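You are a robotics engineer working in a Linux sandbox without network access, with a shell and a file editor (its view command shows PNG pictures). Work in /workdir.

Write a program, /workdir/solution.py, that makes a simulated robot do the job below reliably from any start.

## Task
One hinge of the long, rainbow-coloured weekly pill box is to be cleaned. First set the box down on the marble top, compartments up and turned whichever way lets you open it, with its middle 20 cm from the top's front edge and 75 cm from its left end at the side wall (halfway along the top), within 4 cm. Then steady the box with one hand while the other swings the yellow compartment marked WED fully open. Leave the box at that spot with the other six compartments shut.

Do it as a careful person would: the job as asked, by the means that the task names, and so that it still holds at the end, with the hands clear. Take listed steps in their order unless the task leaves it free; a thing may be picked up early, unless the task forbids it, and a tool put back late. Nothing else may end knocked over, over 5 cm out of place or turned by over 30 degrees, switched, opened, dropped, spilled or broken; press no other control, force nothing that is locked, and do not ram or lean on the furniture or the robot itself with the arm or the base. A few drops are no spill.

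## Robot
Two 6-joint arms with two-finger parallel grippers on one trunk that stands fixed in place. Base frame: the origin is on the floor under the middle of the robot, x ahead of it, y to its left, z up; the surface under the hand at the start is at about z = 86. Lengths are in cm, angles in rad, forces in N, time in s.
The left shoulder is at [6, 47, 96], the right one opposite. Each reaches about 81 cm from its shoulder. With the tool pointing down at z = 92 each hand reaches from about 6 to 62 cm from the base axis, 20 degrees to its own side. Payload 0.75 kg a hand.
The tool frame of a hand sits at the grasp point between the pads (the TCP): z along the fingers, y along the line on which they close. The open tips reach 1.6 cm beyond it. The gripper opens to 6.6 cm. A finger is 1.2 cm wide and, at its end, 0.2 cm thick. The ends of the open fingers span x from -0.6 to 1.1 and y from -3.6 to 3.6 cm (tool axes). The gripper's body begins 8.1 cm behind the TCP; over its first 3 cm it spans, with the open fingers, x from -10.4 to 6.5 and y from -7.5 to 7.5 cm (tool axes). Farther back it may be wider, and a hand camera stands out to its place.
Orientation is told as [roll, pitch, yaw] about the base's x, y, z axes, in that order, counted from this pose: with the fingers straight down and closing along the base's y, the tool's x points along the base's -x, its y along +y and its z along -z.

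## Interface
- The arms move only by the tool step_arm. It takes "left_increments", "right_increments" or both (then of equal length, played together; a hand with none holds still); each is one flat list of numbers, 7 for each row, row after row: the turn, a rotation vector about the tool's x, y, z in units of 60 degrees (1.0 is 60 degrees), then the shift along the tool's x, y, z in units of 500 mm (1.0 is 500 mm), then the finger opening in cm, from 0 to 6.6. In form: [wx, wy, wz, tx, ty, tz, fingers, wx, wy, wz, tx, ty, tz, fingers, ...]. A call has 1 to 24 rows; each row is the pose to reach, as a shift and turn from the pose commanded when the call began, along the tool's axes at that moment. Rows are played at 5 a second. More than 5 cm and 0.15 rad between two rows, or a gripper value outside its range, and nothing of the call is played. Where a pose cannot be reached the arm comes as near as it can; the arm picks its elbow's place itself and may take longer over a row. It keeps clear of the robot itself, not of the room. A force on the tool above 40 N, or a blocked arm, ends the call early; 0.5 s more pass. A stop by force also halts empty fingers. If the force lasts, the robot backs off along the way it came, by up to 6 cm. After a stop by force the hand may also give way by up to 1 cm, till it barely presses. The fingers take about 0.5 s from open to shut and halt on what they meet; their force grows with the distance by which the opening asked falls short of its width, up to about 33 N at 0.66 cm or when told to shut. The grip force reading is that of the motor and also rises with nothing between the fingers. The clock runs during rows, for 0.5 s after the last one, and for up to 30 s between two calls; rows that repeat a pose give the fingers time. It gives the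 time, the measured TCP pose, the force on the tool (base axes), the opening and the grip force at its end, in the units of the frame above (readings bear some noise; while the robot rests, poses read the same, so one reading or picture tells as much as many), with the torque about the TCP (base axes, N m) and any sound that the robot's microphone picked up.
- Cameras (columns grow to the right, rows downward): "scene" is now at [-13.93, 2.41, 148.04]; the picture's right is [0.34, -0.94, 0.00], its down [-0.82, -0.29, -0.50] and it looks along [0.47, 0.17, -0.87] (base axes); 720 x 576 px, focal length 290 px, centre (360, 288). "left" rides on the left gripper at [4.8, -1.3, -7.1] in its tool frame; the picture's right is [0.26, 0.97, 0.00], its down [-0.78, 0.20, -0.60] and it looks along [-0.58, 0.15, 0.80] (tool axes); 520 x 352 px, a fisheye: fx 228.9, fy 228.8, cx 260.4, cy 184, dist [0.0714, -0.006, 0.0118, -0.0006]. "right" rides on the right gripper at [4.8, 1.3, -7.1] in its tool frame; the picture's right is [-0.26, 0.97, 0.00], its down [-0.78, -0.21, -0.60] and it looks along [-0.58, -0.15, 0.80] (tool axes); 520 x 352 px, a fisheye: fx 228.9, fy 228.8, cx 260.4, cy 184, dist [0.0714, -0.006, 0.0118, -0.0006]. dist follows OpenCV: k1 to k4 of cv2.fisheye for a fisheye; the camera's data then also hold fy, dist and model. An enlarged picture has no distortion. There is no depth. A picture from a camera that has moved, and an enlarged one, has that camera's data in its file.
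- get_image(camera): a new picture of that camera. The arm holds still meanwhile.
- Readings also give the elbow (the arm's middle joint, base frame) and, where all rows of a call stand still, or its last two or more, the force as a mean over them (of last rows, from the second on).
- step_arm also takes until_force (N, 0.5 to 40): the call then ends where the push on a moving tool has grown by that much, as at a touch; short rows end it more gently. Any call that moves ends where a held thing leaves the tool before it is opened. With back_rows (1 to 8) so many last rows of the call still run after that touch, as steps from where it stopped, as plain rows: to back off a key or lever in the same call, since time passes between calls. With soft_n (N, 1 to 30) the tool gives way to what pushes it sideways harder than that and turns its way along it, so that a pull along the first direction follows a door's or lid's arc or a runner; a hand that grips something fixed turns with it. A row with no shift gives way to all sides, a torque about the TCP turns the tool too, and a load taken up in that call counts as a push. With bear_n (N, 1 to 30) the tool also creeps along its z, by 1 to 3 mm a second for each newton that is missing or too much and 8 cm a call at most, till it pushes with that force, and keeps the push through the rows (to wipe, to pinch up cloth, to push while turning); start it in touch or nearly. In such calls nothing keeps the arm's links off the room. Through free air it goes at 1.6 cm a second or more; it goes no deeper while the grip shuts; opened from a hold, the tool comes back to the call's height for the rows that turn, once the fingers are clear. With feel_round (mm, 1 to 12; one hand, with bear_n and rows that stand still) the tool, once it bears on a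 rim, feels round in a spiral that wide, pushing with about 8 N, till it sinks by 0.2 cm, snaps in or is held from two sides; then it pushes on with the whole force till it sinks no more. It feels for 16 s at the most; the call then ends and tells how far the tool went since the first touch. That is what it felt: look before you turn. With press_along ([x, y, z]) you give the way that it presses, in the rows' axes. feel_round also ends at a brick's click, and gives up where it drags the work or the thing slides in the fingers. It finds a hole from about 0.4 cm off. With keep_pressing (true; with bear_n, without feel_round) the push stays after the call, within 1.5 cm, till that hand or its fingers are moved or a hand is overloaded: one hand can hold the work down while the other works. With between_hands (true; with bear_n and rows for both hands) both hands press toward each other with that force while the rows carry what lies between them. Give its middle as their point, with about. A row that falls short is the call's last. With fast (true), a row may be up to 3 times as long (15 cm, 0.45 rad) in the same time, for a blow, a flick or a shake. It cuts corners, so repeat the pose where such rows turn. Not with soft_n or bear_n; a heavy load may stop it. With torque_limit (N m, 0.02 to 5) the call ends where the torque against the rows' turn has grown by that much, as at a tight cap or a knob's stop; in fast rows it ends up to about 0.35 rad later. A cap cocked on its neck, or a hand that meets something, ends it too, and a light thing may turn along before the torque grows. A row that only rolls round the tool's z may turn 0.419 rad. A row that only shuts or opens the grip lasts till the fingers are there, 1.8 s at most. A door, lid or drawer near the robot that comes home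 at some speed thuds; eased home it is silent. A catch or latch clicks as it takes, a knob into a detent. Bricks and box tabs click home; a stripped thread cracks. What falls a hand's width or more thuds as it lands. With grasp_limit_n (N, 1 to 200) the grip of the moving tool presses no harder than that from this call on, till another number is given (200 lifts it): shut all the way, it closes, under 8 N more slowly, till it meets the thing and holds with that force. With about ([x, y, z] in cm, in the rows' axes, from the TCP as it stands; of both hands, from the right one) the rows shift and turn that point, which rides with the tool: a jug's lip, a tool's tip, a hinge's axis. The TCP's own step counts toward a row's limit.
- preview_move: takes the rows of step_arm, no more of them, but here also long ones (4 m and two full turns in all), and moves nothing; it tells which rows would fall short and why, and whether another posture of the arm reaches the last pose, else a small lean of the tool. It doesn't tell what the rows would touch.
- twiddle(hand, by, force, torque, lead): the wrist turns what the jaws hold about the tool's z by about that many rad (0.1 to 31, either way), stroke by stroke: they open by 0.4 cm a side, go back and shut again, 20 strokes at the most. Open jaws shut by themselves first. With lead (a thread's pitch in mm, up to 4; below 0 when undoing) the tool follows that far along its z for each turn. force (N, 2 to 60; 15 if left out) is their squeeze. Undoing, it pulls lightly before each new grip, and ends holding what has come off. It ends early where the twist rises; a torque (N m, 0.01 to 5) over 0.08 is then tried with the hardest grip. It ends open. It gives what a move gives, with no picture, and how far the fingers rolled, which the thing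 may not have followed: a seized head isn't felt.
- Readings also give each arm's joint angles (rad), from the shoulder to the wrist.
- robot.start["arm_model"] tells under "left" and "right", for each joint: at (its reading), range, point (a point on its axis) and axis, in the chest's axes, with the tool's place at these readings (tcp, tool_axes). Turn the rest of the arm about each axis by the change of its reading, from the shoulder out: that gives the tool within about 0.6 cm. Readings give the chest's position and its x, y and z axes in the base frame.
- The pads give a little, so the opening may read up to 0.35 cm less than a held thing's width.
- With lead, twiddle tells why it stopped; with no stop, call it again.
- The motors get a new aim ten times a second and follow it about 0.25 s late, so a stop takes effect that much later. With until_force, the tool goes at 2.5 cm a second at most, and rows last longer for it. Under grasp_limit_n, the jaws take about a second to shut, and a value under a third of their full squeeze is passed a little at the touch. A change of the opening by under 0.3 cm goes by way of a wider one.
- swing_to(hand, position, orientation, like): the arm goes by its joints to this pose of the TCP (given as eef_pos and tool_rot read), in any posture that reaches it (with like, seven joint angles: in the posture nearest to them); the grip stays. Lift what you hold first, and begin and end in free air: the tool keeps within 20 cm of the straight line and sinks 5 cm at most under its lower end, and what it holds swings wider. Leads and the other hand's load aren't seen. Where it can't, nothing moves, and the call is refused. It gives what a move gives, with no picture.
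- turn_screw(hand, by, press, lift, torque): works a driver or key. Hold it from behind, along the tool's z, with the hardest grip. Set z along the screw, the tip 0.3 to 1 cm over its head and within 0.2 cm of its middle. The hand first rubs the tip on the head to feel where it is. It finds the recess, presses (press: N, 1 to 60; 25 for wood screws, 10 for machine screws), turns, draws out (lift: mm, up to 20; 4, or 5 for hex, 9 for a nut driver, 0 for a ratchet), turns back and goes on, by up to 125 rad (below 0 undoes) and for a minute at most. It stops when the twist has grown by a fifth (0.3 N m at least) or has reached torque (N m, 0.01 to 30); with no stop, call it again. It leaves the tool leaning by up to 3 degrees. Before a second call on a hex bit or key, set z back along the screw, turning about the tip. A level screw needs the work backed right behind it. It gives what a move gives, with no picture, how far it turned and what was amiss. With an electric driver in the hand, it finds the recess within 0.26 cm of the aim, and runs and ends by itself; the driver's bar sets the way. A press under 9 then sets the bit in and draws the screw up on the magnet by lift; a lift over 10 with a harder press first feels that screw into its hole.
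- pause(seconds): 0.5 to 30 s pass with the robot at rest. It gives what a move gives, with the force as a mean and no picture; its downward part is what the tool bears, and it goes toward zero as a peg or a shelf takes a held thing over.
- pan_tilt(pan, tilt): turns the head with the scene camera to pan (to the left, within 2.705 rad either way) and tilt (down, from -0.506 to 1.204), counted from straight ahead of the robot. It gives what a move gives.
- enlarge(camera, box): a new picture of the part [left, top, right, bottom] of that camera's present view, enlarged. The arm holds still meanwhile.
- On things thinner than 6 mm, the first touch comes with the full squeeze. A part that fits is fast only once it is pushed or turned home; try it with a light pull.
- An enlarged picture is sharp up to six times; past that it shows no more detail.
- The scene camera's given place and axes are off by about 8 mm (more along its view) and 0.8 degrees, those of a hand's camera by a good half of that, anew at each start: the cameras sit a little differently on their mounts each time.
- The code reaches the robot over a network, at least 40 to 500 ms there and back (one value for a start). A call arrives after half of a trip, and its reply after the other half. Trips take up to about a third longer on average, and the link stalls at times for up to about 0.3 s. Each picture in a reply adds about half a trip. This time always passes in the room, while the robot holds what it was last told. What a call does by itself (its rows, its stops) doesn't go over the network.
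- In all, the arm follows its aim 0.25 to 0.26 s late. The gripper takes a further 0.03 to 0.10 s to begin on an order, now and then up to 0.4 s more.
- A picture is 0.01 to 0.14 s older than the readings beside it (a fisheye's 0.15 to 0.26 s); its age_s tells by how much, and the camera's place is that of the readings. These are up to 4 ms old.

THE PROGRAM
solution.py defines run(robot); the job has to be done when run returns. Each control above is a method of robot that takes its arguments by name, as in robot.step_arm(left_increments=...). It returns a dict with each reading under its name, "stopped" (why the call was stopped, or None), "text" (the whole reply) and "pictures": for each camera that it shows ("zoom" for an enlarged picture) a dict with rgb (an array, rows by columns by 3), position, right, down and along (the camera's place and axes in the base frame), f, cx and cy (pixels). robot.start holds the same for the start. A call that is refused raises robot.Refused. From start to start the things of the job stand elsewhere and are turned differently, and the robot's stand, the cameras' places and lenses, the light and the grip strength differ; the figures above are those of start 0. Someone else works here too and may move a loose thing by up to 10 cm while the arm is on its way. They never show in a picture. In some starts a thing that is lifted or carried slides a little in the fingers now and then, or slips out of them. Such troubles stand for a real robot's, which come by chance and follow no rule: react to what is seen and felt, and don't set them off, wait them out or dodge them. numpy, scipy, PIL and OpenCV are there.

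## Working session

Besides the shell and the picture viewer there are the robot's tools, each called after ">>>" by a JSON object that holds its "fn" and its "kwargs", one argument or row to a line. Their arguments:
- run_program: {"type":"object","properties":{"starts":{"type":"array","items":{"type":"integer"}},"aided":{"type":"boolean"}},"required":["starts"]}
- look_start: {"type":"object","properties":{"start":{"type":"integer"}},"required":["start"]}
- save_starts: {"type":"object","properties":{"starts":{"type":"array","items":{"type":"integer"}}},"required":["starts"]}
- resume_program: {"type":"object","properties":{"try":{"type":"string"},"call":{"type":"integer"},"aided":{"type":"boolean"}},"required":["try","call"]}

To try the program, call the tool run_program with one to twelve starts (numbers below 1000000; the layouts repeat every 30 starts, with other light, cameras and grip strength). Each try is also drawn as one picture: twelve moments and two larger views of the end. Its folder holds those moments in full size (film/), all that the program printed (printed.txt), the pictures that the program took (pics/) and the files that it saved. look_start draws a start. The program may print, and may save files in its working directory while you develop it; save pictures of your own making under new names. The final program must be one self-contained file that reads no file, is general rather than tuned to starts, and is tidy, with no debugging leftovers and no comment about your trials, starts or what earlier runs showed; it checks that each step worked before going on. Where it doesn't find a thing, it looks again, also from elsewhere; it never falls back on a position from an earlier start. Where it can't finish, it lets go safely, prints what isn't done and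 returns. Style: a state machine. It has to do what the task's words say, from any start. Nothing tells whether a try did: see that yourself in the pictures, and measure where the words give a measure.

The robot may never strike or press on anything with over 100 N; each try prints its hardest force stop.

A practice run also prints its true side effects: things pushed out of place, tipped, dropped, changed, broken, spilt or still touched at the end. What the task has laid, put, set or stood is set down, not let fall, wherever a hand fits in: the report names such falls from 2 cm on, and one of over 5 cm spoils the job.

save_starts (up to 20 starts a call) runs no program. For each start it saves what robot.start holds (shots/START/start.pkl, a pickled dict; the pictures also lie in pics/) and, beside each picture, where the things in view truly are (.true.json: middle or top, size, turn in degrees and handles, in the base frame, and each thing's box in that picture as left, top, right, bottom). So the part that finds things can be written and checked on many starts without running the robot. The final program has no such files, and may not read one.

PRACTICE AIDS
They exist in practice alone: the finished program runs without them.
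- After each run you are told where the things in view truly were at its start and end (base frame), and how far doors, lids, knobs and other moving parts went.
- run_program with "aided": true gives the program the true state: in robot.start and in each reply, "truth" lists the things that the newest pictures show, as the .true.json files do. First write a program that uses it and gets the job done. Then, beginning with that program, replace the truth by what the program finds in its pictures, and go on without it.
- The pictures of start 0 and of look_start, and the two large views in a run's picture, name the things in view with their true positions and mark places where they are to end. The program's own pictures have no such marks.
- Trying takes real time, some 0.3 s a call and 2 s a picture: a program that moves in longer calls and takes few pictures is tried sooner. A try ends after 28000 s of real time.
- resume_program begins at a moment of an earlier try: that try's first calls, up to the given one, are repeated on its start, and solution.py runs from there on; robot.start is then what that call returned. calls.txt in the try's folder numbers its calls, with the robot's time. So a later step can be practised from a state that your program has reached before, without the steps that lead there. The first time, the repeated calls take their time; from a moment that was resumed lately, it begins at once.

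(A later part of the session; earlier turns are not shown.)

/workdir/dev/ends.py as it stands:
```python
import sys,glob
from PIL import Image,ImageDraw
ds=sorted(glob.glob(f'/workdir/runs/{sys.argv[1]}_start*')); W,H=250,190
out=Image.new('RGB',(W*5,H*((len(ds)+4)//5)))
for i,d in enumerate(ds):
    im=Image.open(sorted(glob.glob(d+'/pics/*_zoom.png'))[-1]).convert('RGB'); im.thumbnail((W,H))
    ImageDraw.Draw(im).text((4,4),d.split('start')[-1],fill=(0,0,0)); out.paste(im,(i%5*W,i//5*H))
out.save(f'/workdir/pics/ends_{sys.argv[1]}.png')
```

>>> {"fn": "run_program", "kwargs": {
  "starts": [6120,6211,6302,6426,6518,6614,6709,6823,6917,7027]
}}

```text
start 6120: the program ran to its end; ended at 175 s after 93 calls; force stops 0; side effects: none; picture: runs/033_start6120/film.png
truly, at the start (base frame, cm): pill box middle [42.4, 8.2, 87.1], turned 140.0 degrees; marble top top [63.5, -10.0, 86.0], turned -90.0 degrees; flip middle [44.5, 6.6, 88.4], turned to -0.0 degrees (shut 0.0, open 125.0); flip middle [36.4, 13.2, 88.4], turned to -0.0 degrees (shut 0.0, open 125.0); flip middle [38.4, 11.6, 88.4], turned to -0.0 degrees (shut 0.0, open 125.0); flip middle [40.5, 9.9, 88.4], turned to -0.0 degrees (shut 0.0, open 125.0); flip middle [42.5, 8.3, 88.4], turned to -0.0 degrees (shut 0.0, open 125.0); flip middle [46.5, 5.0, 88.4], turned to -0.0 degrees (shut 0.0, open 125.0); flip middle [48.5, 3.3, 88.4], turned to -0.0 degrees (shut 0.0, open 125.0); sponge middle [62.0, -32.0, 87.6]; squeegee middle [67.0, 10.0, 87.2], turned -90.0 degrees
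truly, at the end (base frame, cm): pill box middle [47.1, -10.2, 87.1], turned -128.0 degrees; marble top top [63.5, -10.0, 86.0], turned -90.0 degrees; flip middle [51.4, -10.2, 90.1], turned to 125.0 degrees (shut 0.0, open 125.0); flip middle [42.3, -16.3, 88.4], turned to -0.0 degrees (shut 0.0, open 125.0); flip middle [43.9, -14.2, 88.4], turned to -0.0 degrees (shut 0.0, open 125.0); flip middle [45.5, -12.2, 88.4], turned to -0.0 degrees (shut 0.0, open 125.0); flip middle [47.1, -10.1, 88.4], turned to -0.0 degrees (shut 0.0, open 125.0); flip middle [50.3, -6.0, 88.4], turned to -0.0 degrees (shut 0.0, open 125.0); flip middle [51.9, -4.0, 88.4], turned to -0.0 degrees (shut 0.0, open 125.0); sponge middle [62.0, -32.0, 87.6]; plastic cup middle [64.0, -45.0, 91.0], turned -90.0 degrees
truly, parts that move: flip turns from 0 (shut) to 125 (open) degrees: -0 at the start, -0 to -0 on the way, -0 at the end; flip turns from 0 (shut) to 125 (open) degrees: -0 at the start, -0 to -0 on the way, -0 at the end; flip turns from 0 (shut) to 125 (open) degrees: -0 at the start, -0 to -0 on the way, -0 at the end; flip turns from 0 (shut) to 125 (open) degrees: -0 at the start, -0 to -0 on the way, -0 at the end; flip turns from 0 (shut) to 125 (open) degrees: -0 at the start, -0 to -0 on the way, -0 at the end; flip turns from 0 (shut) to 125 (open) degrees: -0 at the start, -0 to -0 on the way, -0 at the end; flip turns from 0 (shut) to 125 (open) degrees: -0 at the start, -0 to -0 on the way, -0 at the end; top left drawer slides from 0 (shut) to 420 (open) mm: -0 at the start, -0 to -0 on the way, -0 at the end
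The box lies on its spot with WED fully open and the other lids shut.

start 6211: the program ran to its end; ended at 170 s after 93 calls; force stops 0; side effects: none; picture: runs/033_start6211/film.png
truly, at the start (base frame, cm): pill box middle [45.8, 7.3, 87.1], turned 110.0 degrees; marble top top [63.5, -5.0, 86.0], turned -90.0 degrees; flip middle [46.8, 4.9, 88.4], turned to -0.0 degrees (shut 0.0, open 125.0); flip middle [48.5, 0.0, 88.4], turned to -0.0 degrees (shut 0.0, open 125.0); flip middle [43.2, 14.7, 88.4], turned to -0.0 degrees (shut 0.0, open 125.0); flip middle [44.1, 12.2, 88.4], turned to -0.0 degrees (shut 0.0, open 125.0); flip middle [47.7, 2.4, 88.4], turned to -0.0 degrees (shut 0.0, open 125.0); flip middle [45.0, 9.8, 88.4], turned to -0.0 degrees (shut 0.0, open 125.0); flip middle [45.9, 7.3, 88.4], turned to -0.0 degrees (shut 0.0, open 125.0); sponge middle [62.0, -27.0, 87.6]; plastic cup middle [64.0, -40.0, 91.0], turned -90.0 degrees
truly, at the end (base frame, cm): pill box middle [47.4, -5.2, 87.1], turned -168.0 degrees; marble top top [63.5, -5.0, 86.0], turned -90.0 degrees; flip middle [50.7, -8.0, 90.1], turned to 125.0 degrees (shut 0.0, open 125.0); flip middle [39.8, -6.7, 88.4], turned to -0.0 degrees (shut 0.0, open 125.0); flip middle [42.3, -6.2, 88.4], turned to -0.0 degrees (shut 0.0, open 125.0); flip middle [44.9, -5.6, 88.4], turned to -0.0 degrees (shut 0.0, open 125.0); flip middle [47.4, -5.1, 88.4], turned to -0.0 degrees (shut 0.0, open 125.0); flip middle [52.5, -4.0, 88.4], turned to -0.0 degrees (shut 0.0, open 125.0); sponge middle [62.0, -27.0, 87.6]; flip middle [55.0, -3.5, 88.4], turned to -0.0 degrees (shut 0.0, open 125.0); plastic cup middle [64.0, -40.0, 91.0], turned -90.0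 degrees
truly, parts that move: flip turns from 0 (shut) to 125 (open) degrees: -0 at the start, -0 to -0 on the way, -0 at the end; flip turns from 0 (shut) to 125 (open) degrees: -0 at the start, -0 to -0 on the way, -0 at the end; flip turns from 0 (shut) to 125 (open) degrees: -0 at the start, -0 to -0 on the way, -0 at the end; flip turns from 0 (shut) to 125 (open) degrees: -0 at the start, -0 to -0 on the way, -0 at the end; flip turns from 0 (shut) to 125 (open) degrees: -0 at the start, -0 to -0 on the way, -0 at the end; flip turns from 0 (shut) to 125 (open) degrees: -0 at the start, -0 to -0 on the way, -0 at the end; flip turns from 0 (shut) to 125 (open) degrees: -0 at the start, -0 to -0 on the way, -0 at the end; left cupboard door turns from 0 (shut) to 105 (open) degrees: 0 at the start, 0 to 0 on the way, 0 at the end
The box lies on its spot with WED fully open and the other lids shut.

start 6302: the program ran to its end; ended at 149 s after 83 calls; force stops 0; side effects: none; picture: runs/033_start6302/film.png
truly, at the start (base frame, cm): pill box middle [43.7, 5.4, 87.1], turned -94.0 degrees; marble top top [63.5, -10.0, 86.0], turned -90.0 degrees; flip middle [43.8, 8.0, 88.4], turned to -0.0 degrees (shut 0.0, open 125.0); flip middle [44.1, 13.2, 88.4], turned to -0.0 degrees (shut 0.0, open 125.0); flip middle [44.0, 10.6, 88.4], turned to -0.0 degrees (shut 0.0, open 125.0); flip middle [43.6, 5.4, 88.4], turned to -0.0 degrees (shut 0.0, open 125.0); flip middle [43.1, -2.4, 88.4], turned to -0.0 degrees (shut 0.0, open 125.0); flip middle [43.4, 2.8, 88.4], turned to -0.0 degrees (shut 0.0, open 125.0); flip middle [43.2, 0.2, 88.4], turned to -0.0 degrees (shut 0.0, open 125.0); squeegee middle [67.0, 10.0, 87.2],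 turned -90.0 degrees
truly, at the end (base frame, cm): pill box middle [46.5, -9.5, 87.1], turned -121.0 degrees; marble top top [63.5, -10.0, 86.0], turned -90.0 degrees; flip middle [50.8, -9.0, 90.1], turned to 124.9 degrees (shut 0.0, open 125.0); flip middle [42.4, -16.1, 88.4], turned to -0.0 degrees (shut 0.0, open 125.0); flip middle [43.8, -13.9, 88.4], turned to -0.0 degrees (shut 0.0, open 125.0); flip middle [45.1, -11.7, 88.4], turned to -0.0 degrees (shut 0.0, open 125.0); flip middle [46.4, -9.4, 88.4], turned to -0.0 degrees (shut 0.0, open 125.0); flip middle [49.1, -5.0, 88.4], turned to -0.0 degrees (shut 0.0, open 125.0); flip middle [50.5, -2.8, 88.4], turned to -0.0 degrees (shut 0.0, open 125.0); sponge middle [62.0, -32.0, 87.6]; plastic cup middle [64.0, -45.0, 91.0], turned -90.0 degrees
truly, parts that move: flip turns from 0 (shut) to 125 (open) degrees: -0 at the start, -0 to -0 on the way, -0 at the end; flip turns from 0 (shut) to 125 (open) degrees: -0 at the start, -0 to -0 on the way, -0 at the end; flip turns from 0 (shut) to 125 (open) degrees: -0 at the start, -0 to -0 on the way, -0 at the end; flip turns from 0 (shut) to 125 (open) degrees: -0 at the start, -0 to -0 on the way, -0 at the end; flip turns from 0 (shut) to 125 (open) degrees: -0 at the start, -0 to -0 on the way, -0 at the end; flip turns from 0 (shut) to 125 (open) degrees: -0 at the start, -0 to -0 on the way, -0 at the end; flip turns from 0 (shut) to 125 (open) degrees: -0 at the start, -0 to -0 on the way, -0 at the end; left cupboard door turns from 0 (shut) to 105 (open) degrees: 0 at the start, 0 to 0 on the way, 0 at the end
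The box lies on its spot with WED fully open and the other lids shut.

start 6426: the program ran to its end; ended at 184 s after 91 calls; force stops 0; side effects: none; picture: runs/033_start6426/film.png
truly, at the start (base frame, cm): pill box middle [43.2, 8.4, 87.1], turned 121.0 degrees; marble top top [63.5, -10.0, 86.0], turned -90.0 degrees; flip middle [44.6, 6.2, 88.4], turned to -0.0 degrees (shut 0.0, open 125.0); flip middle [39.3, 15.1, 88.4], turned to -0.0 degrees (shut 0.0, open 125.0); flip middle [40.6, 12.9, 88.4], turned to -0.0 degrees (shut 0.0, open 125.0); flip middle [47.3, 1.8, 88.4], turned to -0.0 degrees (shut 0.0, open 125.0); flip middle [41.9, 10.7, 88.4], turned to -0.0 degrees (shut 0.0, open 125.0); flip middle [46.0, 4.0, 88.4], turned to -0.0 degrees (shut 0.0, open 125.0); flip middle [43.3, 8.4, 88.4], turned to -0.0 degrees (shut 0.0, open 125.0); sponge middle [62.0, -32.0, 87.6]; squeegee middle [67.0, 10.0, 87.2], turned -90.0 degrees
truly, at the end (base frame, cm): pill box middle [47.2, -9.6, 87.1], turned -122.0 degrees; marble top top [63.5, -10.0, 86.0], turned -90.0 degrees; flip middle [51.5, -9.2, 90.1], turned to 125.0 degrees (shut 0.0, open 125.0); flip middle [43.0, -16.1, 88.4], turned to -0.0 degrees (shut 0.0, open 125.0); flip middle [44.4, -13.9, 88.4], turned to -0.0 degrees (shut 0.0, open 125.0); flip middle [45.8, -11.7, 88.4], turned to -0.0 degrees (shut 0.0, open 125.0); flip middle [47.2, -9.5, 88.4], turned to -0.0 degrees (shut 0.0, open 125.0); flip middle [49.9, -5.2, 88.4], turned to -0.0 degrees (shut 0.0, open 125.0); flip middle [51.3, -3.0, 88.4], turned to -0.0 degrees (shut 0.0, open 125.0); sponge middle [62.0, -32.0, 87.6]; plastic cup middle [64.0, -45.0, 91.0], turned -90.0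 degrees
truly, parts that move: flip turns from 0 (shut) to 125 (open) degrees: -0 at the start, -0 to -0 on the way, -0 at the end; flip turns from 0 (shut) to 125 (open) degrees: -0 at the start, -0 to -0 on the way, -0 at the end; flip turns from 0 (shut) to 125 (open) degrees: -0 at the start, -0 to -0 on the way, -0 at the end; flip turns from 0 (shut) to 125 (open) degrees: -0 at the start, -0 to -0 on the way, -0 at the end; flip turns from 0 (shut) to 125 (open) degrees: -0 at the start, -0 to -0 on the way, -0 at the end; flip turns from 0 (shut) to 125 (open) degrees: -0 at the start, -0 to -0 on the way, -0 at the end; flip turns from 0 (shut) to 125 (open) degrees: -0 at the start, -0 to -0 on the way, -0 at the end; top left drawer slides from 0 (shut) to 420 (open) mm: -0 at the start, -0 to -0 on the way, -0 at the end
The box lies on its spot with WED fully open and the other lids shut.

start 6518: the program ran to its end; ended at 213 s after 95 calls; force stops 0; side effects: none; picture: runs/033_start6518/film.png
truly, at the start (base frame, cm): pill box middle [44.5, 7.8, 87.1], turned 56.0 degrees; marble top top [63.5, -10.0, 86.0], turned -90.0 degrees; flip middle [43.1, 5.6, 88.4], turned to -0.0 degrees (shut 0.0, open 125.0); flip middle [44.6, 7.7, 88.4], turned to -0.0 degrees (shut 0.0, open 125.0); flip middle [40.3, 1.2, 88.4], turned to -0.0 degrees (shut 0.0, open 125.0); flip middle [41.7, 3.4, 88.4], turned to -0.0 degrees (shut 0.0, open 125.0); flip middle [46.0, 9.9, 88.4], turned to -0.0 degrees (shut 0.0, open 125.0); flip middle [47.5, 12.1, 88.4], turned to -0.0 degrees (shut 0.0, open 125.0); flip middle [48.9, 14.2, 88.4], turned to -0.0 degrees (shut 0.0, open 125.0); sponge middle [62.0, -32.0, 87.6]; squeegee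 middle [67.0, 10.0, 87.2], turned -90.0 degrees
truly, at the end (base frame, cm): pill box middle [47.8, -9.7, 87.1], turned -130.0 degrees; marble top top [63.5, -10.0, 86.0], turned -90.0 degrees; flip middle [52.1, -9.9, 90.1], turned to 125.0 degrees (shut 0.0, open 125.0); flip middle [42.7, -15.7, 88.4], turned to -0.0 degrees (shut 0.0, open 125.0); flip middle [44.4, -13.7, 88.4], turned to -0.0 degrees (shut 0.0, open 125.0); flip middle [46.0, -11.7, 88.4], turned to -0.0 degrees (shut 0.0, open 125.0); flip middle [47.7, -9.7, 88.4], turned to -0.0 degrees (shut 0.0, open 125.0); flip middle [51.1, -5.7, 88.4], turned to -0.0 degrees (shut 0.0, open 125.0); flip middle [52.7, -3.7, 88.4], turned to -0.0 degrees (shut 0.0, open 125.0); sponge middle [62.0, -32.0, 87.6]; plastic cup middle [64.0, -45.0, 91.0], turned -90.0 degrees
truly, parts that move: flip turns from 0 (shut) to 125 (open) degrees: -0 at the start, -0 to -0 on the way, -0 at the end; flip turns from 0 (shut) to 125 (open) degrees: -0 at the start, -0 to -0 on the way, -0 at the end; flip turns from 0 (shut) to 125 (open) degrees: -0 at the start, -0 to -0 on the way, -0 at the end; flip turns from 0 (shut) to 125 (open) degrees: -0 at the start, -0 to -0 on the way, -0 at the end; flip turns from 0 (shut) to 125 (open) degrees: -0 at the start, -0 to -0 on the way, -0 at the end; flip turns from 0 (shut) to 125 (open) degrees: -0 at the start, -0 to -0 on the way, -0 at the end; flip turns from 0 (shut) to 125 (open) degrees: -0 at the start, -0 to -0 on the way, -0 at the end; top left drawer slides from 0 (shut) to 420 (open) mm: -0 at the start, -0 to -0 on the way, -0 at the end
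The box lies on its spot with WED fully open and the other lids shut.

start 6614: the program ran to its end; ended at 191 s after 86 calls; force stops 0; side effects: none; picture: runs/033_start6614/film.png
truly, at the start (base frame, cm): pill box middle [43.9, 3.4, 87.1], turned -118.0 degrees; marble top top [63.5, -10.0, 86.0], turned -90.0 degrees; flip middle [45.0, 5.7, 88.4], turned to -0.0 degrees (shut 0.0, open 125.0); flip middle [40.2, -3.5, 88.4], turned to -0.0 degrees (shut 0.0, open 125.0); flip middle [41.4, -1.2, 88.4], turned to -0.0 degrees (shut 0.0, open 125.0); flip middle [42.6, 1.1, 88.4], turned to -0.0 degrees (shut 0.0, open 125.0); flip middle [43.8, 3.4, 88.4], turned to -0.0 degrees (shut 0.0, open 125.0); flip middle [46.2, 8.0, 88.4], turned to -0.0 degrees (shut 0.0, open 125.0); flip middle [47.4, 10.4, 88.4], turned to -0.0 degrees (shut 0.0, open 125.0); sponge middle [62.0, -32.0, 87.6]; squeegee middle [67.0, 10.0, 87.2], turned -90.0 degrees
truly, at the end (base frame, cm): pill box middle [47.2, -9.6, 87.1], turned -125.0 degrees; marble top top [63.5, -10.0, 86.0], turned -90.0 degrees; flip middle [51.5, -9.4, 90.1], turned to 125.0 degrees (shut 0.0, open 125.0); flip middle [42.7, -16.0, 88.4], turned to -0.0 degrees (shut 0.0, open 125.0); flip middle [44.2, -13.8, 88.4], turned to -0.0 degrees (shut 0.0, open 125.0); flip middle [45.6, -11.7, 88.4], turned to -0.0 degrees (shut 0.0, open 125.0); flip middle [47.1, -9.5, 88.4], turned to -0.0 degrees (shut 0.0, open 125.0); flip middle [50.1, -5.3, 88.4], turned to -0.0 degrees (shut 0.0, open 125.0); flip middle [51.5, -3.1, 88.4], turned to -0.0 degrees (shut 0.0, open 125.0); sponge middle [62.0, -32.0, 87.6]; plastic cup middle [64.0, -45.0, 91.0], turned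 -90.0 degrees
truly, parts that move: flip turns from 0 (shut) to 125 (open) degrees: -0 at the start, -0 to -0 on the way, -0 at the end; flip turns from 0 (shut) to 125 (open) degrees: -0 at the start, -0 to -0 on the way, -0 at the end; flip turns from 0 (shut) to 125 (open) degrees: -0 at the start, -0 to -0 on the way, -0 at the end; flip turns from 0 (shut) to 125 (open) degrees: -0 at the start, -0 to -0 on the way, -0 at the end; flip turns from 0 (shut) to 125 (open) degrees: -0 at the start, -0 to -0 on the way, -0 at the end; flip turns from 0 (shut) to 125 (open) degrees: -0 at the start, -0 to -0 on the way, -0 at the end; flip turns from 0 (shut) to 125 (open) degrees: -0 at the start, -0 to -0 on the way, -0 at the end; left cupboard door turns from 0 (shut) to 105 (open) degrees: 0 at the start, 0 to 0 on the way, 0 at the end
Could not let go and clear the hands: the left arm: out of reach
The box lies on its spot with WED fully open and the other lids shut.

start 6709: the program ran to its end; ended at 186 s after 89 calls; force stops 0; side effects: none; picture: runs/033_start6709/film.png
truly, at the start (base frame, cm): pill box middle [42.7, 6.1, 87.1], turned -25.0 degrees; marble top top [63.5, -10.0, 86.0], turned -90.0 degrees; flip middle [40.3, 7.1, 88.4], turned to -0.0 degrees (shut 0.0, open 125.0); flip middle [42.7, 6.0, 88.4], turned to -0.0 degrees (shut 0.0, open 125.0); flip middle [35.6, 9.3, 88.4], turned to -0.0 degrees (shut 0.0, open 125.0); flip middle [38.0, 8.2, 88.4], turned to -0.0 degrees (shut 0.0, open 125.0); flip middle [45.0, 4.9, 88.4], turned to -0.0 degrees (shut 0.0, open 125.0); flip middle [47.4, 3.8, 88.4], turned to -0.0 degrees (shut 0.0, open 125.0); flip middle [49.7, 2.7, 88.4], turned to -0.0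 degrees (shut 0.0, open 125.0); sponge middle [62.0, -32.0, 87.6]; squeegee middle [67.0, 10.0, 87.2], turned -90.0 degrees
truly, at the end (base frame, cm): pill box middle [47.4, -10.1, 87.1], turned -130.0 degrees; marble top top [63.5, -10.0, 86.0], turned -90.0 degrees; flip middle [51.7, -10.3, 90.1], turned to 124.9 degrees (shut 0.0, open 125.0); flip middle [42.3, -16.1, 88.4], turned to -0.0 degrees (shut 0.0, open 125.0); flip middle [44.0, -14.1, 88.4], turned to -0.0 degrees (shut 0.0, open 125.0); flip middle [45.6, -12.1, 88.4], turned to -0.0 degrees (shut 0.0, open 125.0); flip middle [47.3, -10.1, 88.4], turned to -0.0 degrees (shut 0.0, open 125.0); flip middle [50.6, -6.1, 88.4], turned to -0.0 degrees (shut 0.0, open 125.0); flip middle [52.3, -4.1, 88.4], turned to -0.0 degrees (shut 0.0, open 125.0); sponge middle [62.0, -32.0, 87.6]; plastic cup middle [64.0, -45.0, 91.0], turned -90.0 degrees
truly, parts that move: flip turns from 0 (shut) to 125 (open) degrees: -0 at the start, -0 to -0 on the way, -0 at the end; flip turns from 0 (shut) to 125 (open) degrees: -0 at the start, -0 to -0 on the way, -0 at the end; flip turns from 0 (shut) to 125 (open) degrees: -0 at the start, -0 to -0 on the way, -0 at the end; flip turns from 0 (shut) to 125 (open) degrees: -0 at the start, -0 to -0 on the way, -0 at the end; flip turns from 0 (shut) to 125 (open) degrees: -0 at the start, -0 to -0 on the way, -0 at the end; flip turns from 0 (shut) to 125 (open) degrees: -0 at the start, -0 to -0 on the way, -0 at the end; flip turns from 0 (shut) to 125 (open) degrees: -0 at the start, -0 to -0 on the way, -0 at the end; top left drawer slides from 0 (shut) to 420 (open) mm: -0 at the start, -0 to -0 on the way, -0 at the end
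The box lies on its spot with WED fully open and the other lids shut.

start 6823: the program ran to its end; ended at 181 s after 91 calls; force stops 0; side effects: none; picture: runs/033_start6823/film.png
truly, at the start (base frame, cm): pill box middle [40.4, 2.3, 87.1], turned -12.0 degrees; marble top top [58.5, -10.0, 86.0], turned -90.0 degrees; flip middle [37.8, 2.8, 88.4], turned to -0.0 degrees (shut 0.0, open 125.0); flip middle [32.8, 3.9, 88.4], turned to -0.0 degrees (shut 0.0, open 125.0); flip middle [35.3, 3.3, 88.4], turned to -0.0 degrees (shut 0.0, open 125.0); flip middle [40.4, 2.2, 88.4], turned to -0.0 degrees (shut 0.0, open 125.0); flip middle [42.9, 1.7, 88.4], turned to -0.0 degrees (shut 0.0, open 125.0); flip middle [45.5, 1.1, 88.4], turned to -0.0 degrees (shut 0.0, open 125.0); flip middle [48.0, 0.5, 88.4], turned to -0.0 degrees (shut 0.0, open 125.0); sponge middle [57.0, -32.0, 87.6]; squeegee middle [62.0, 10.0, 87.2], turned -90.0 degrees
truly, at the end (base frame, cm): pill box middle [42.8, -10.0, 87.1], turned -161.0 degrees; marble top top [58.5, -10.0, 86.0], turned -90.0 degrees; flip middle [46.4, -12.3, 90.1], turned to 125.0 degrees (shut 0.0, open 125.0); flip middle [35.4, -12.4, 88.4], turned to -0.0 degrees (shut 0.0, open 125.0); flip middle [37.9, -11.5, 88.4], turned to -0.0 degrees (shut 0.0, open 125.0); flip middle [40.3, -10.7, 88.4], turned to -0.0 degrees (shut 0.0, open 125.0); flip middle [42.8, -9.9, 88.4], turned to -0.0 degrees (shut 0.0, open 125.0); flip middle [47.7, -8.2, 88.4], turned to -0.0 degrees (shut 0.0, open 125.0); flip middle [50.2, -7.3, 88.4], turned to -0.0 degrees (shut 0.0, open 125.0); sponge middle [57.0, -32.0, 87.6]; plastic cup middle [59.0, -45.0, 91.0], turned -90.0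 degrees; top left drawer middle [47.6, 42.5, 69.3], slid to -0.0 (shut 0.0, open 42.0)
truly, parts that move: flip turns from 0 (shut) to 125 (open) degrees: -0 at the start, -0 to -0 on the way, -0 at the end; flip turns from 0 (shut) to 125 (open) degrees: -0 at the start, -0 to -0 on the way, -0 at the end; flip turns from 0 (shut) to 125 (open) degrees: -0 at the start, -0 to -0 on the way, -0 at the end; flip turns from 0 (shut) to 125 (open) degrees: -0 at the start, -0 to -0 on the way, -0 at the end; flip turns from 0 (shut) to 125 (open) degrees: -0 at the start, -0 to -0 on the way, -0 at the end; flip turns from 0 (shut) to 125 (open) degrees: -0 at the start, -0 to -0 on the way, -0 at the end; flip turns from 0 (shut) to 125 (open) degrees: -0 at the start, -0 to -0 on the way, -0 at the end; top left drawer slides from 0 (shut) to 420 (open) mm: -0 at the start, -0 to -0 on the way, -0 at the end
The box lies on its spot with WED fully open and the other lids shut.

start 6917: the program ran to its end; ended at 210 s after 95 calls; force stops 0; side effects: none; picture: runs/033_start6917/film.png
truly, at the start (base frame, cm): pill box middle [37.4, 7.4, 87.1], turned 164.0 degrees; marble top top [58.5, -10.0, 86.0], turned -90.0 degrees; flip middle [39.9, 6.8, 88.4], turned to -0.0 degrees (shut 0.0, open 125.0); flip middle [29.9, 9.6, 88.4], turned to -0.0 degrees (shut 0.0, open 125.0); flip middle [32.4, 8.9, 88.4], turned to -0.0 degrees (shut 0.0, open 125.0); flip middle [34.9, 8.2, 88.4], turned to -0.0 degrees (shut 0.0, open 125.0); flip middle [37.4, 7.5, 88.4], turned to -0.0 degrees (shut 0.0, open 125.0); flip middle [42.4, 6.1, 88.4], turned to -0.0 degrees (shut 0.0, open 125.0); flip middle [44.9, 5.4, 88.4], turned to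 -0.0 degrees (shut 0.0, open 125.0); sponge middle [57.0, -32.0, 87.6]; squeegee middle [62.0, 10.0, 87.2], turned -90.0 degrees; toothbrush middle [74.5, -11.0, 86.8], turned -87.0 degrees; plastic cup middle [59.0, -45.0, 91.0], turned -90.0 degrees
truly, at the end (base frame, cm): pill box middle [42.6, -9.5, 87.1], turned -163.0 degrees; marble top top [58.5, -10.0, 86.0], turned -90.0 degrees; flip middle [46.1, -12.0, 90.1], turned to 125.0 degrees (shut 0.0, open 125.0); flip middle [35.1, -11.7, 88.4], turned to -0.0 degrees (shut 0.0, open 125.0); flip middle [37.6, -11.0, 88.4], turned to -0.0 degrees (shut 0.0, open 125.0); flip middle [40.1, -10.2, 88.4], turned to -0.0 degrees (shut 0.0, open 125.0); flip middle [42.6, -9.4, 88.4], turned to -0.0 degrees (shut 0.0, open 125.0); flip middle [47.6, -7.9, 88.4], turned to -0.0 degrees (shut 0.0, open 125.0); flip middle [50.1, -7.1, 88.4], turned to -0.0 degrees (shut 0.0, open 125.0); sponge middle [57.0, -32.0, 87.6]; plastic cup middle [59.0, -45.0, 91.0], turned -90.0 degrees
truly, parts that move: flip turns from 0 (shut) to 125 (open) degrees: -0 at the start, -0 to -0 on the way, -0 at the end; flip turns from 0 (shut) to 125 (open) degrees: -0 at the start, -0 to -0 on the way, -0 at the end; flip turns from 0 (shut) to 125 (open) degrees: -0 at the start, -0 to -0 on the way, -0 at the end; flip turns from 0 (shut) to 125 (open) degrees: -0 at the start, -0 to -0 on the way, -0 at the end; flip turns from 0 (shut) to 125 (open) degrees: -0 at the start, -0 to -0 on the way, -0 at the end; flip turns from 0 (shut) to 125 (open) degrees: -0 at the start, -0 to -0 on the way, -0 at the end; flip turns from 0 (shut) to 125 (open) degrees: -0 at the start, -0 to -0 on the way, -0 at the end; top left drawer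 slides from 0 (shut) to 420 (open) mm: -0 at the start, -0 to -0 on the way, -0 at the end
The box lies on its spot with WED fully open and the other lids shut.

start 7027: the program ran to its end; ended at 156 s after 95 calls; force stops 0; side effects: none; picture: runs/033_start7027/film.png
truly, at the start (base frame, cm): pill box middle [37.5, 8.6, 87.1], turned -50.0 degrees; marble top top [58.5, -10.0, 86.0], turned -90.0 degrees; flip middle [35.8, 10.5, 88.4], turned to -0.0 degrees (shut 0.0, open 125.0); flip middle [42.4, 2.5, 88.4], turned to -0.0 degrees (shut 0.0, open 125.0); flip middle [40.7, 4.5, 88.4], turned to -0.0 degrees (shut 0.0, open 125.0); flip middle [39.1, 6.5, 88.4], turned to -0.0 degrees (shut 0.0, open 125.0); flip middle [37.4, 8.5, 88.4], turned to -0.0 degrees (shut 0.0, open 125.0); flip middle [32.4, 14.5, 88.4], turned to -0.0 degrees (shut 0.0, open 125.0); flip middle [34.1, 12.5, 88.4], turned to -0.0 degrees (shut 0.0, open 125.0); squeegee middle [62.0, 10.0, 87.2], turned -90.0 degrees; sponge middle [57.0, -32.0, 87.6]; toothbrush middle [74.5, -11.0, 86.8], turned -87.0 degrees
truly, at the end (base frame, cm): pill box middle [42.9, -9.6, 87.1], turned -160.0 degrees; marble top top [58.5, -10.0, 86.0], turned -90.0 degrees; flip middle [46.5, -12.0, 90.1], turned to 124.9 degrees (shut 0.0, open 125.0); flip middle [35.6, -12.2, 88.4], turned to -0.0 degrees (shut 0.0, open 125.0); flip middle [38.0, -11.3, 88.4], turned to -0.0 degrees (shut 0.0, open 125.0); flip middle [40.4, -10.4, 88.4], turned to -0.0 degrees (shut 0.0, open 125.0); flip middle [42.9, -9.6, 88.4], turned to -0.0 degrees (shut 0.0, open 125.0); flip middle [47.8, -7.8, 88.4], turned to -0.0 degrees (shut 0.0, open 125.0); flip middle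 [50.2, -6.9, 88.4], turned to -0.0 degrees (shut 0.0, open 125.0); sponge middle [57.0, -32.0, 87.6]; plastic cup middle [59.0, -45.0, 91.0], turned -90.0 degrees; top left drawer middle [47.6, 42.5, 69.3], slid to -0.0 (shut 0.0, open 42.0)
truly, parts that move: flip turns from 0 (shut) to 125 (open) degrees: -0 at the start, -0 to -0 on the way, -0 at the end; flip turns from 0 (shut) to 125 (open) degrees: -0 at the start, -0 to -0 on the way, -0 at the end; flip turns from 0 (shut) to 125 (open) degrees: -0 at the start, -0 to -0 on the way, -0 at the end; flip turns from 0 (shut) to 125 (open) degrees: -0 at the start, -0 to -0 on the way, -0 at the end; flip turns from 0 (shut) to 125 (open) degrees: -0 at the start, -0 to -0 on the way, -0 at the end; flip turns from 0 (shut) to 125 (open) degrees: -0 at the start, -0 to -0 on the way, -0 at the end; flip turns from 0 (shut) to 125 (open) degrees: -0 at the start, -0 to -0 on the way, -0 at the end; top left drawer slides from 0 (shut) to 420 (open) mm: -0 at the start, -0 to -0 on the way, -0 at the end
The box lies on its spot with WED fully open and the other lids shut.
```

```bash
cd /workdir; python dev/ends.py 033; md5sum solution.py dev/final_v4.py; grep -nE 'truth|open\(|note\(|print\(|pickle|imwrite' solution.py; cat runs/03[123]_start*/printed.txt | sort | uniq -c
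```

```text
c607efd51cfab9453ee1cc5a19e3ca9c  solution.py
c607efd51cfab9453ee1cc5a19e3ca9c  dev/final_v4.py
816:                print(f"Could not {state.value}: {trouble}")
818:        print("The box lies on its spot with WED fully open and the other lids shut.")
826:                print(f"Could not {State.RETREAT.value}: {trouble}")
827:        print("Not done: " + "; ".join(self.undone or ["the end could not be checked"]) + ".")
      1 Could not let go and clear the hands: the left arm: out of reach
     21 The box lies on its spot with WED fully open and the other lids shut.
```

View /workdir/pics/ends_033.png

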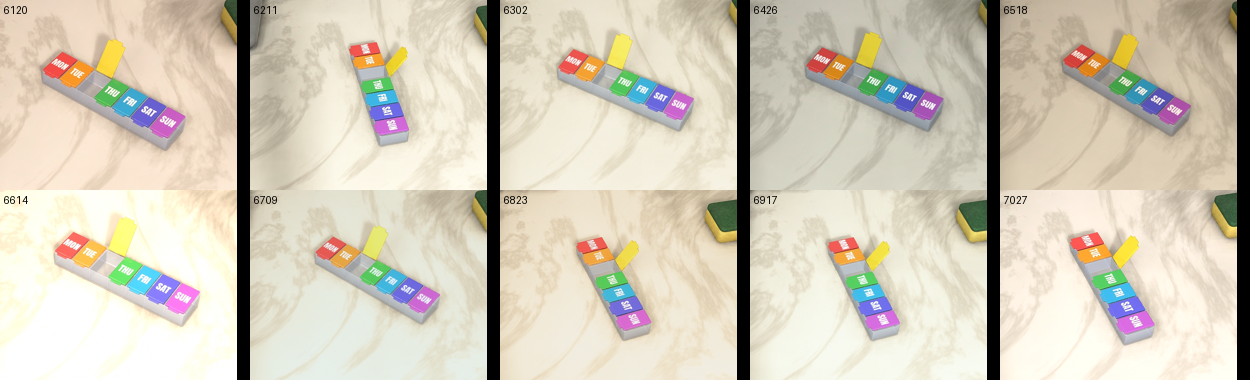

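View /workdir/runs/033_start6614/film.png

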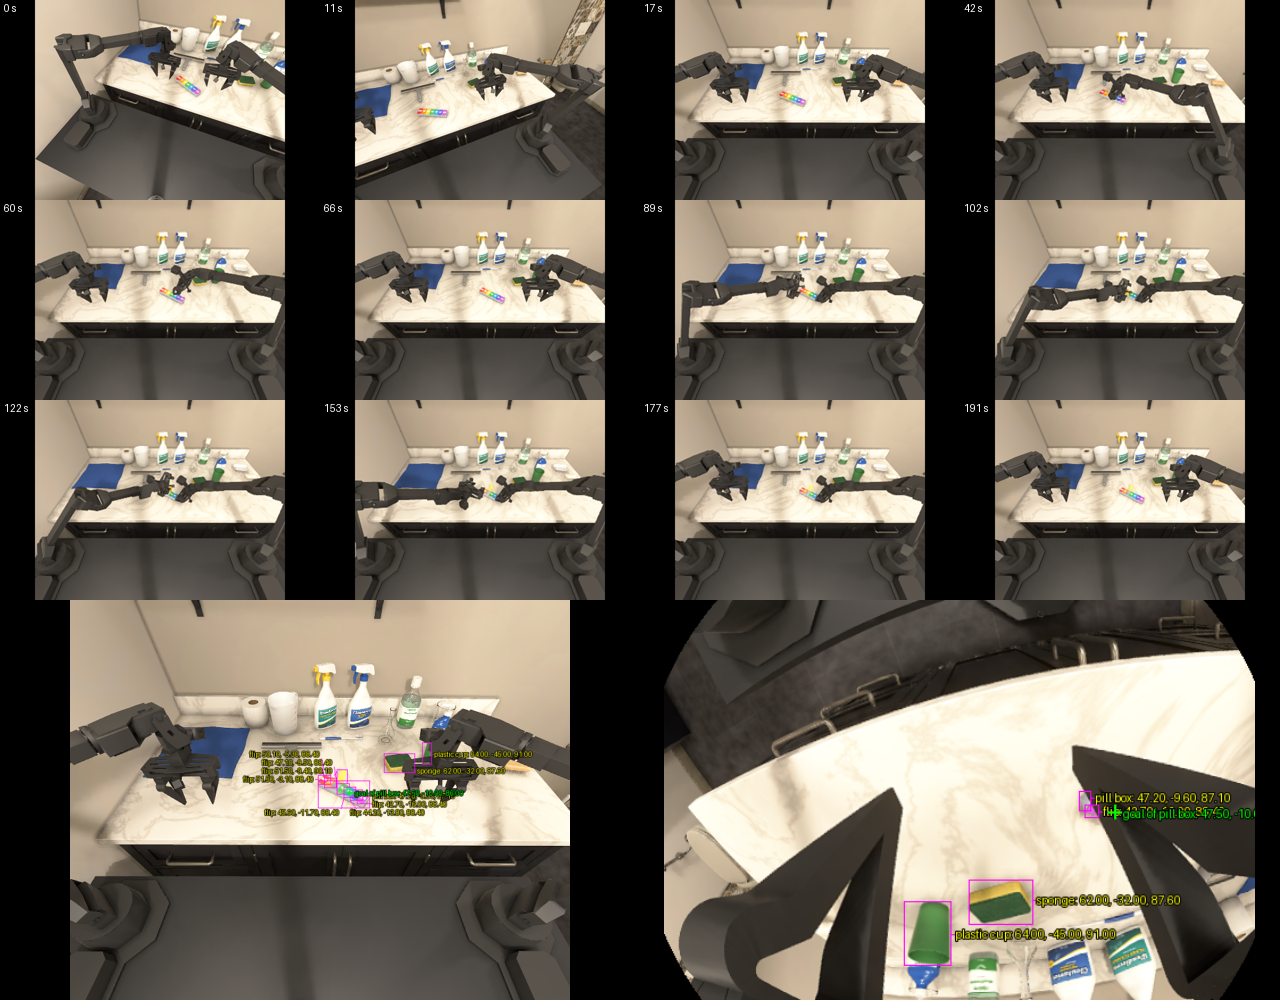

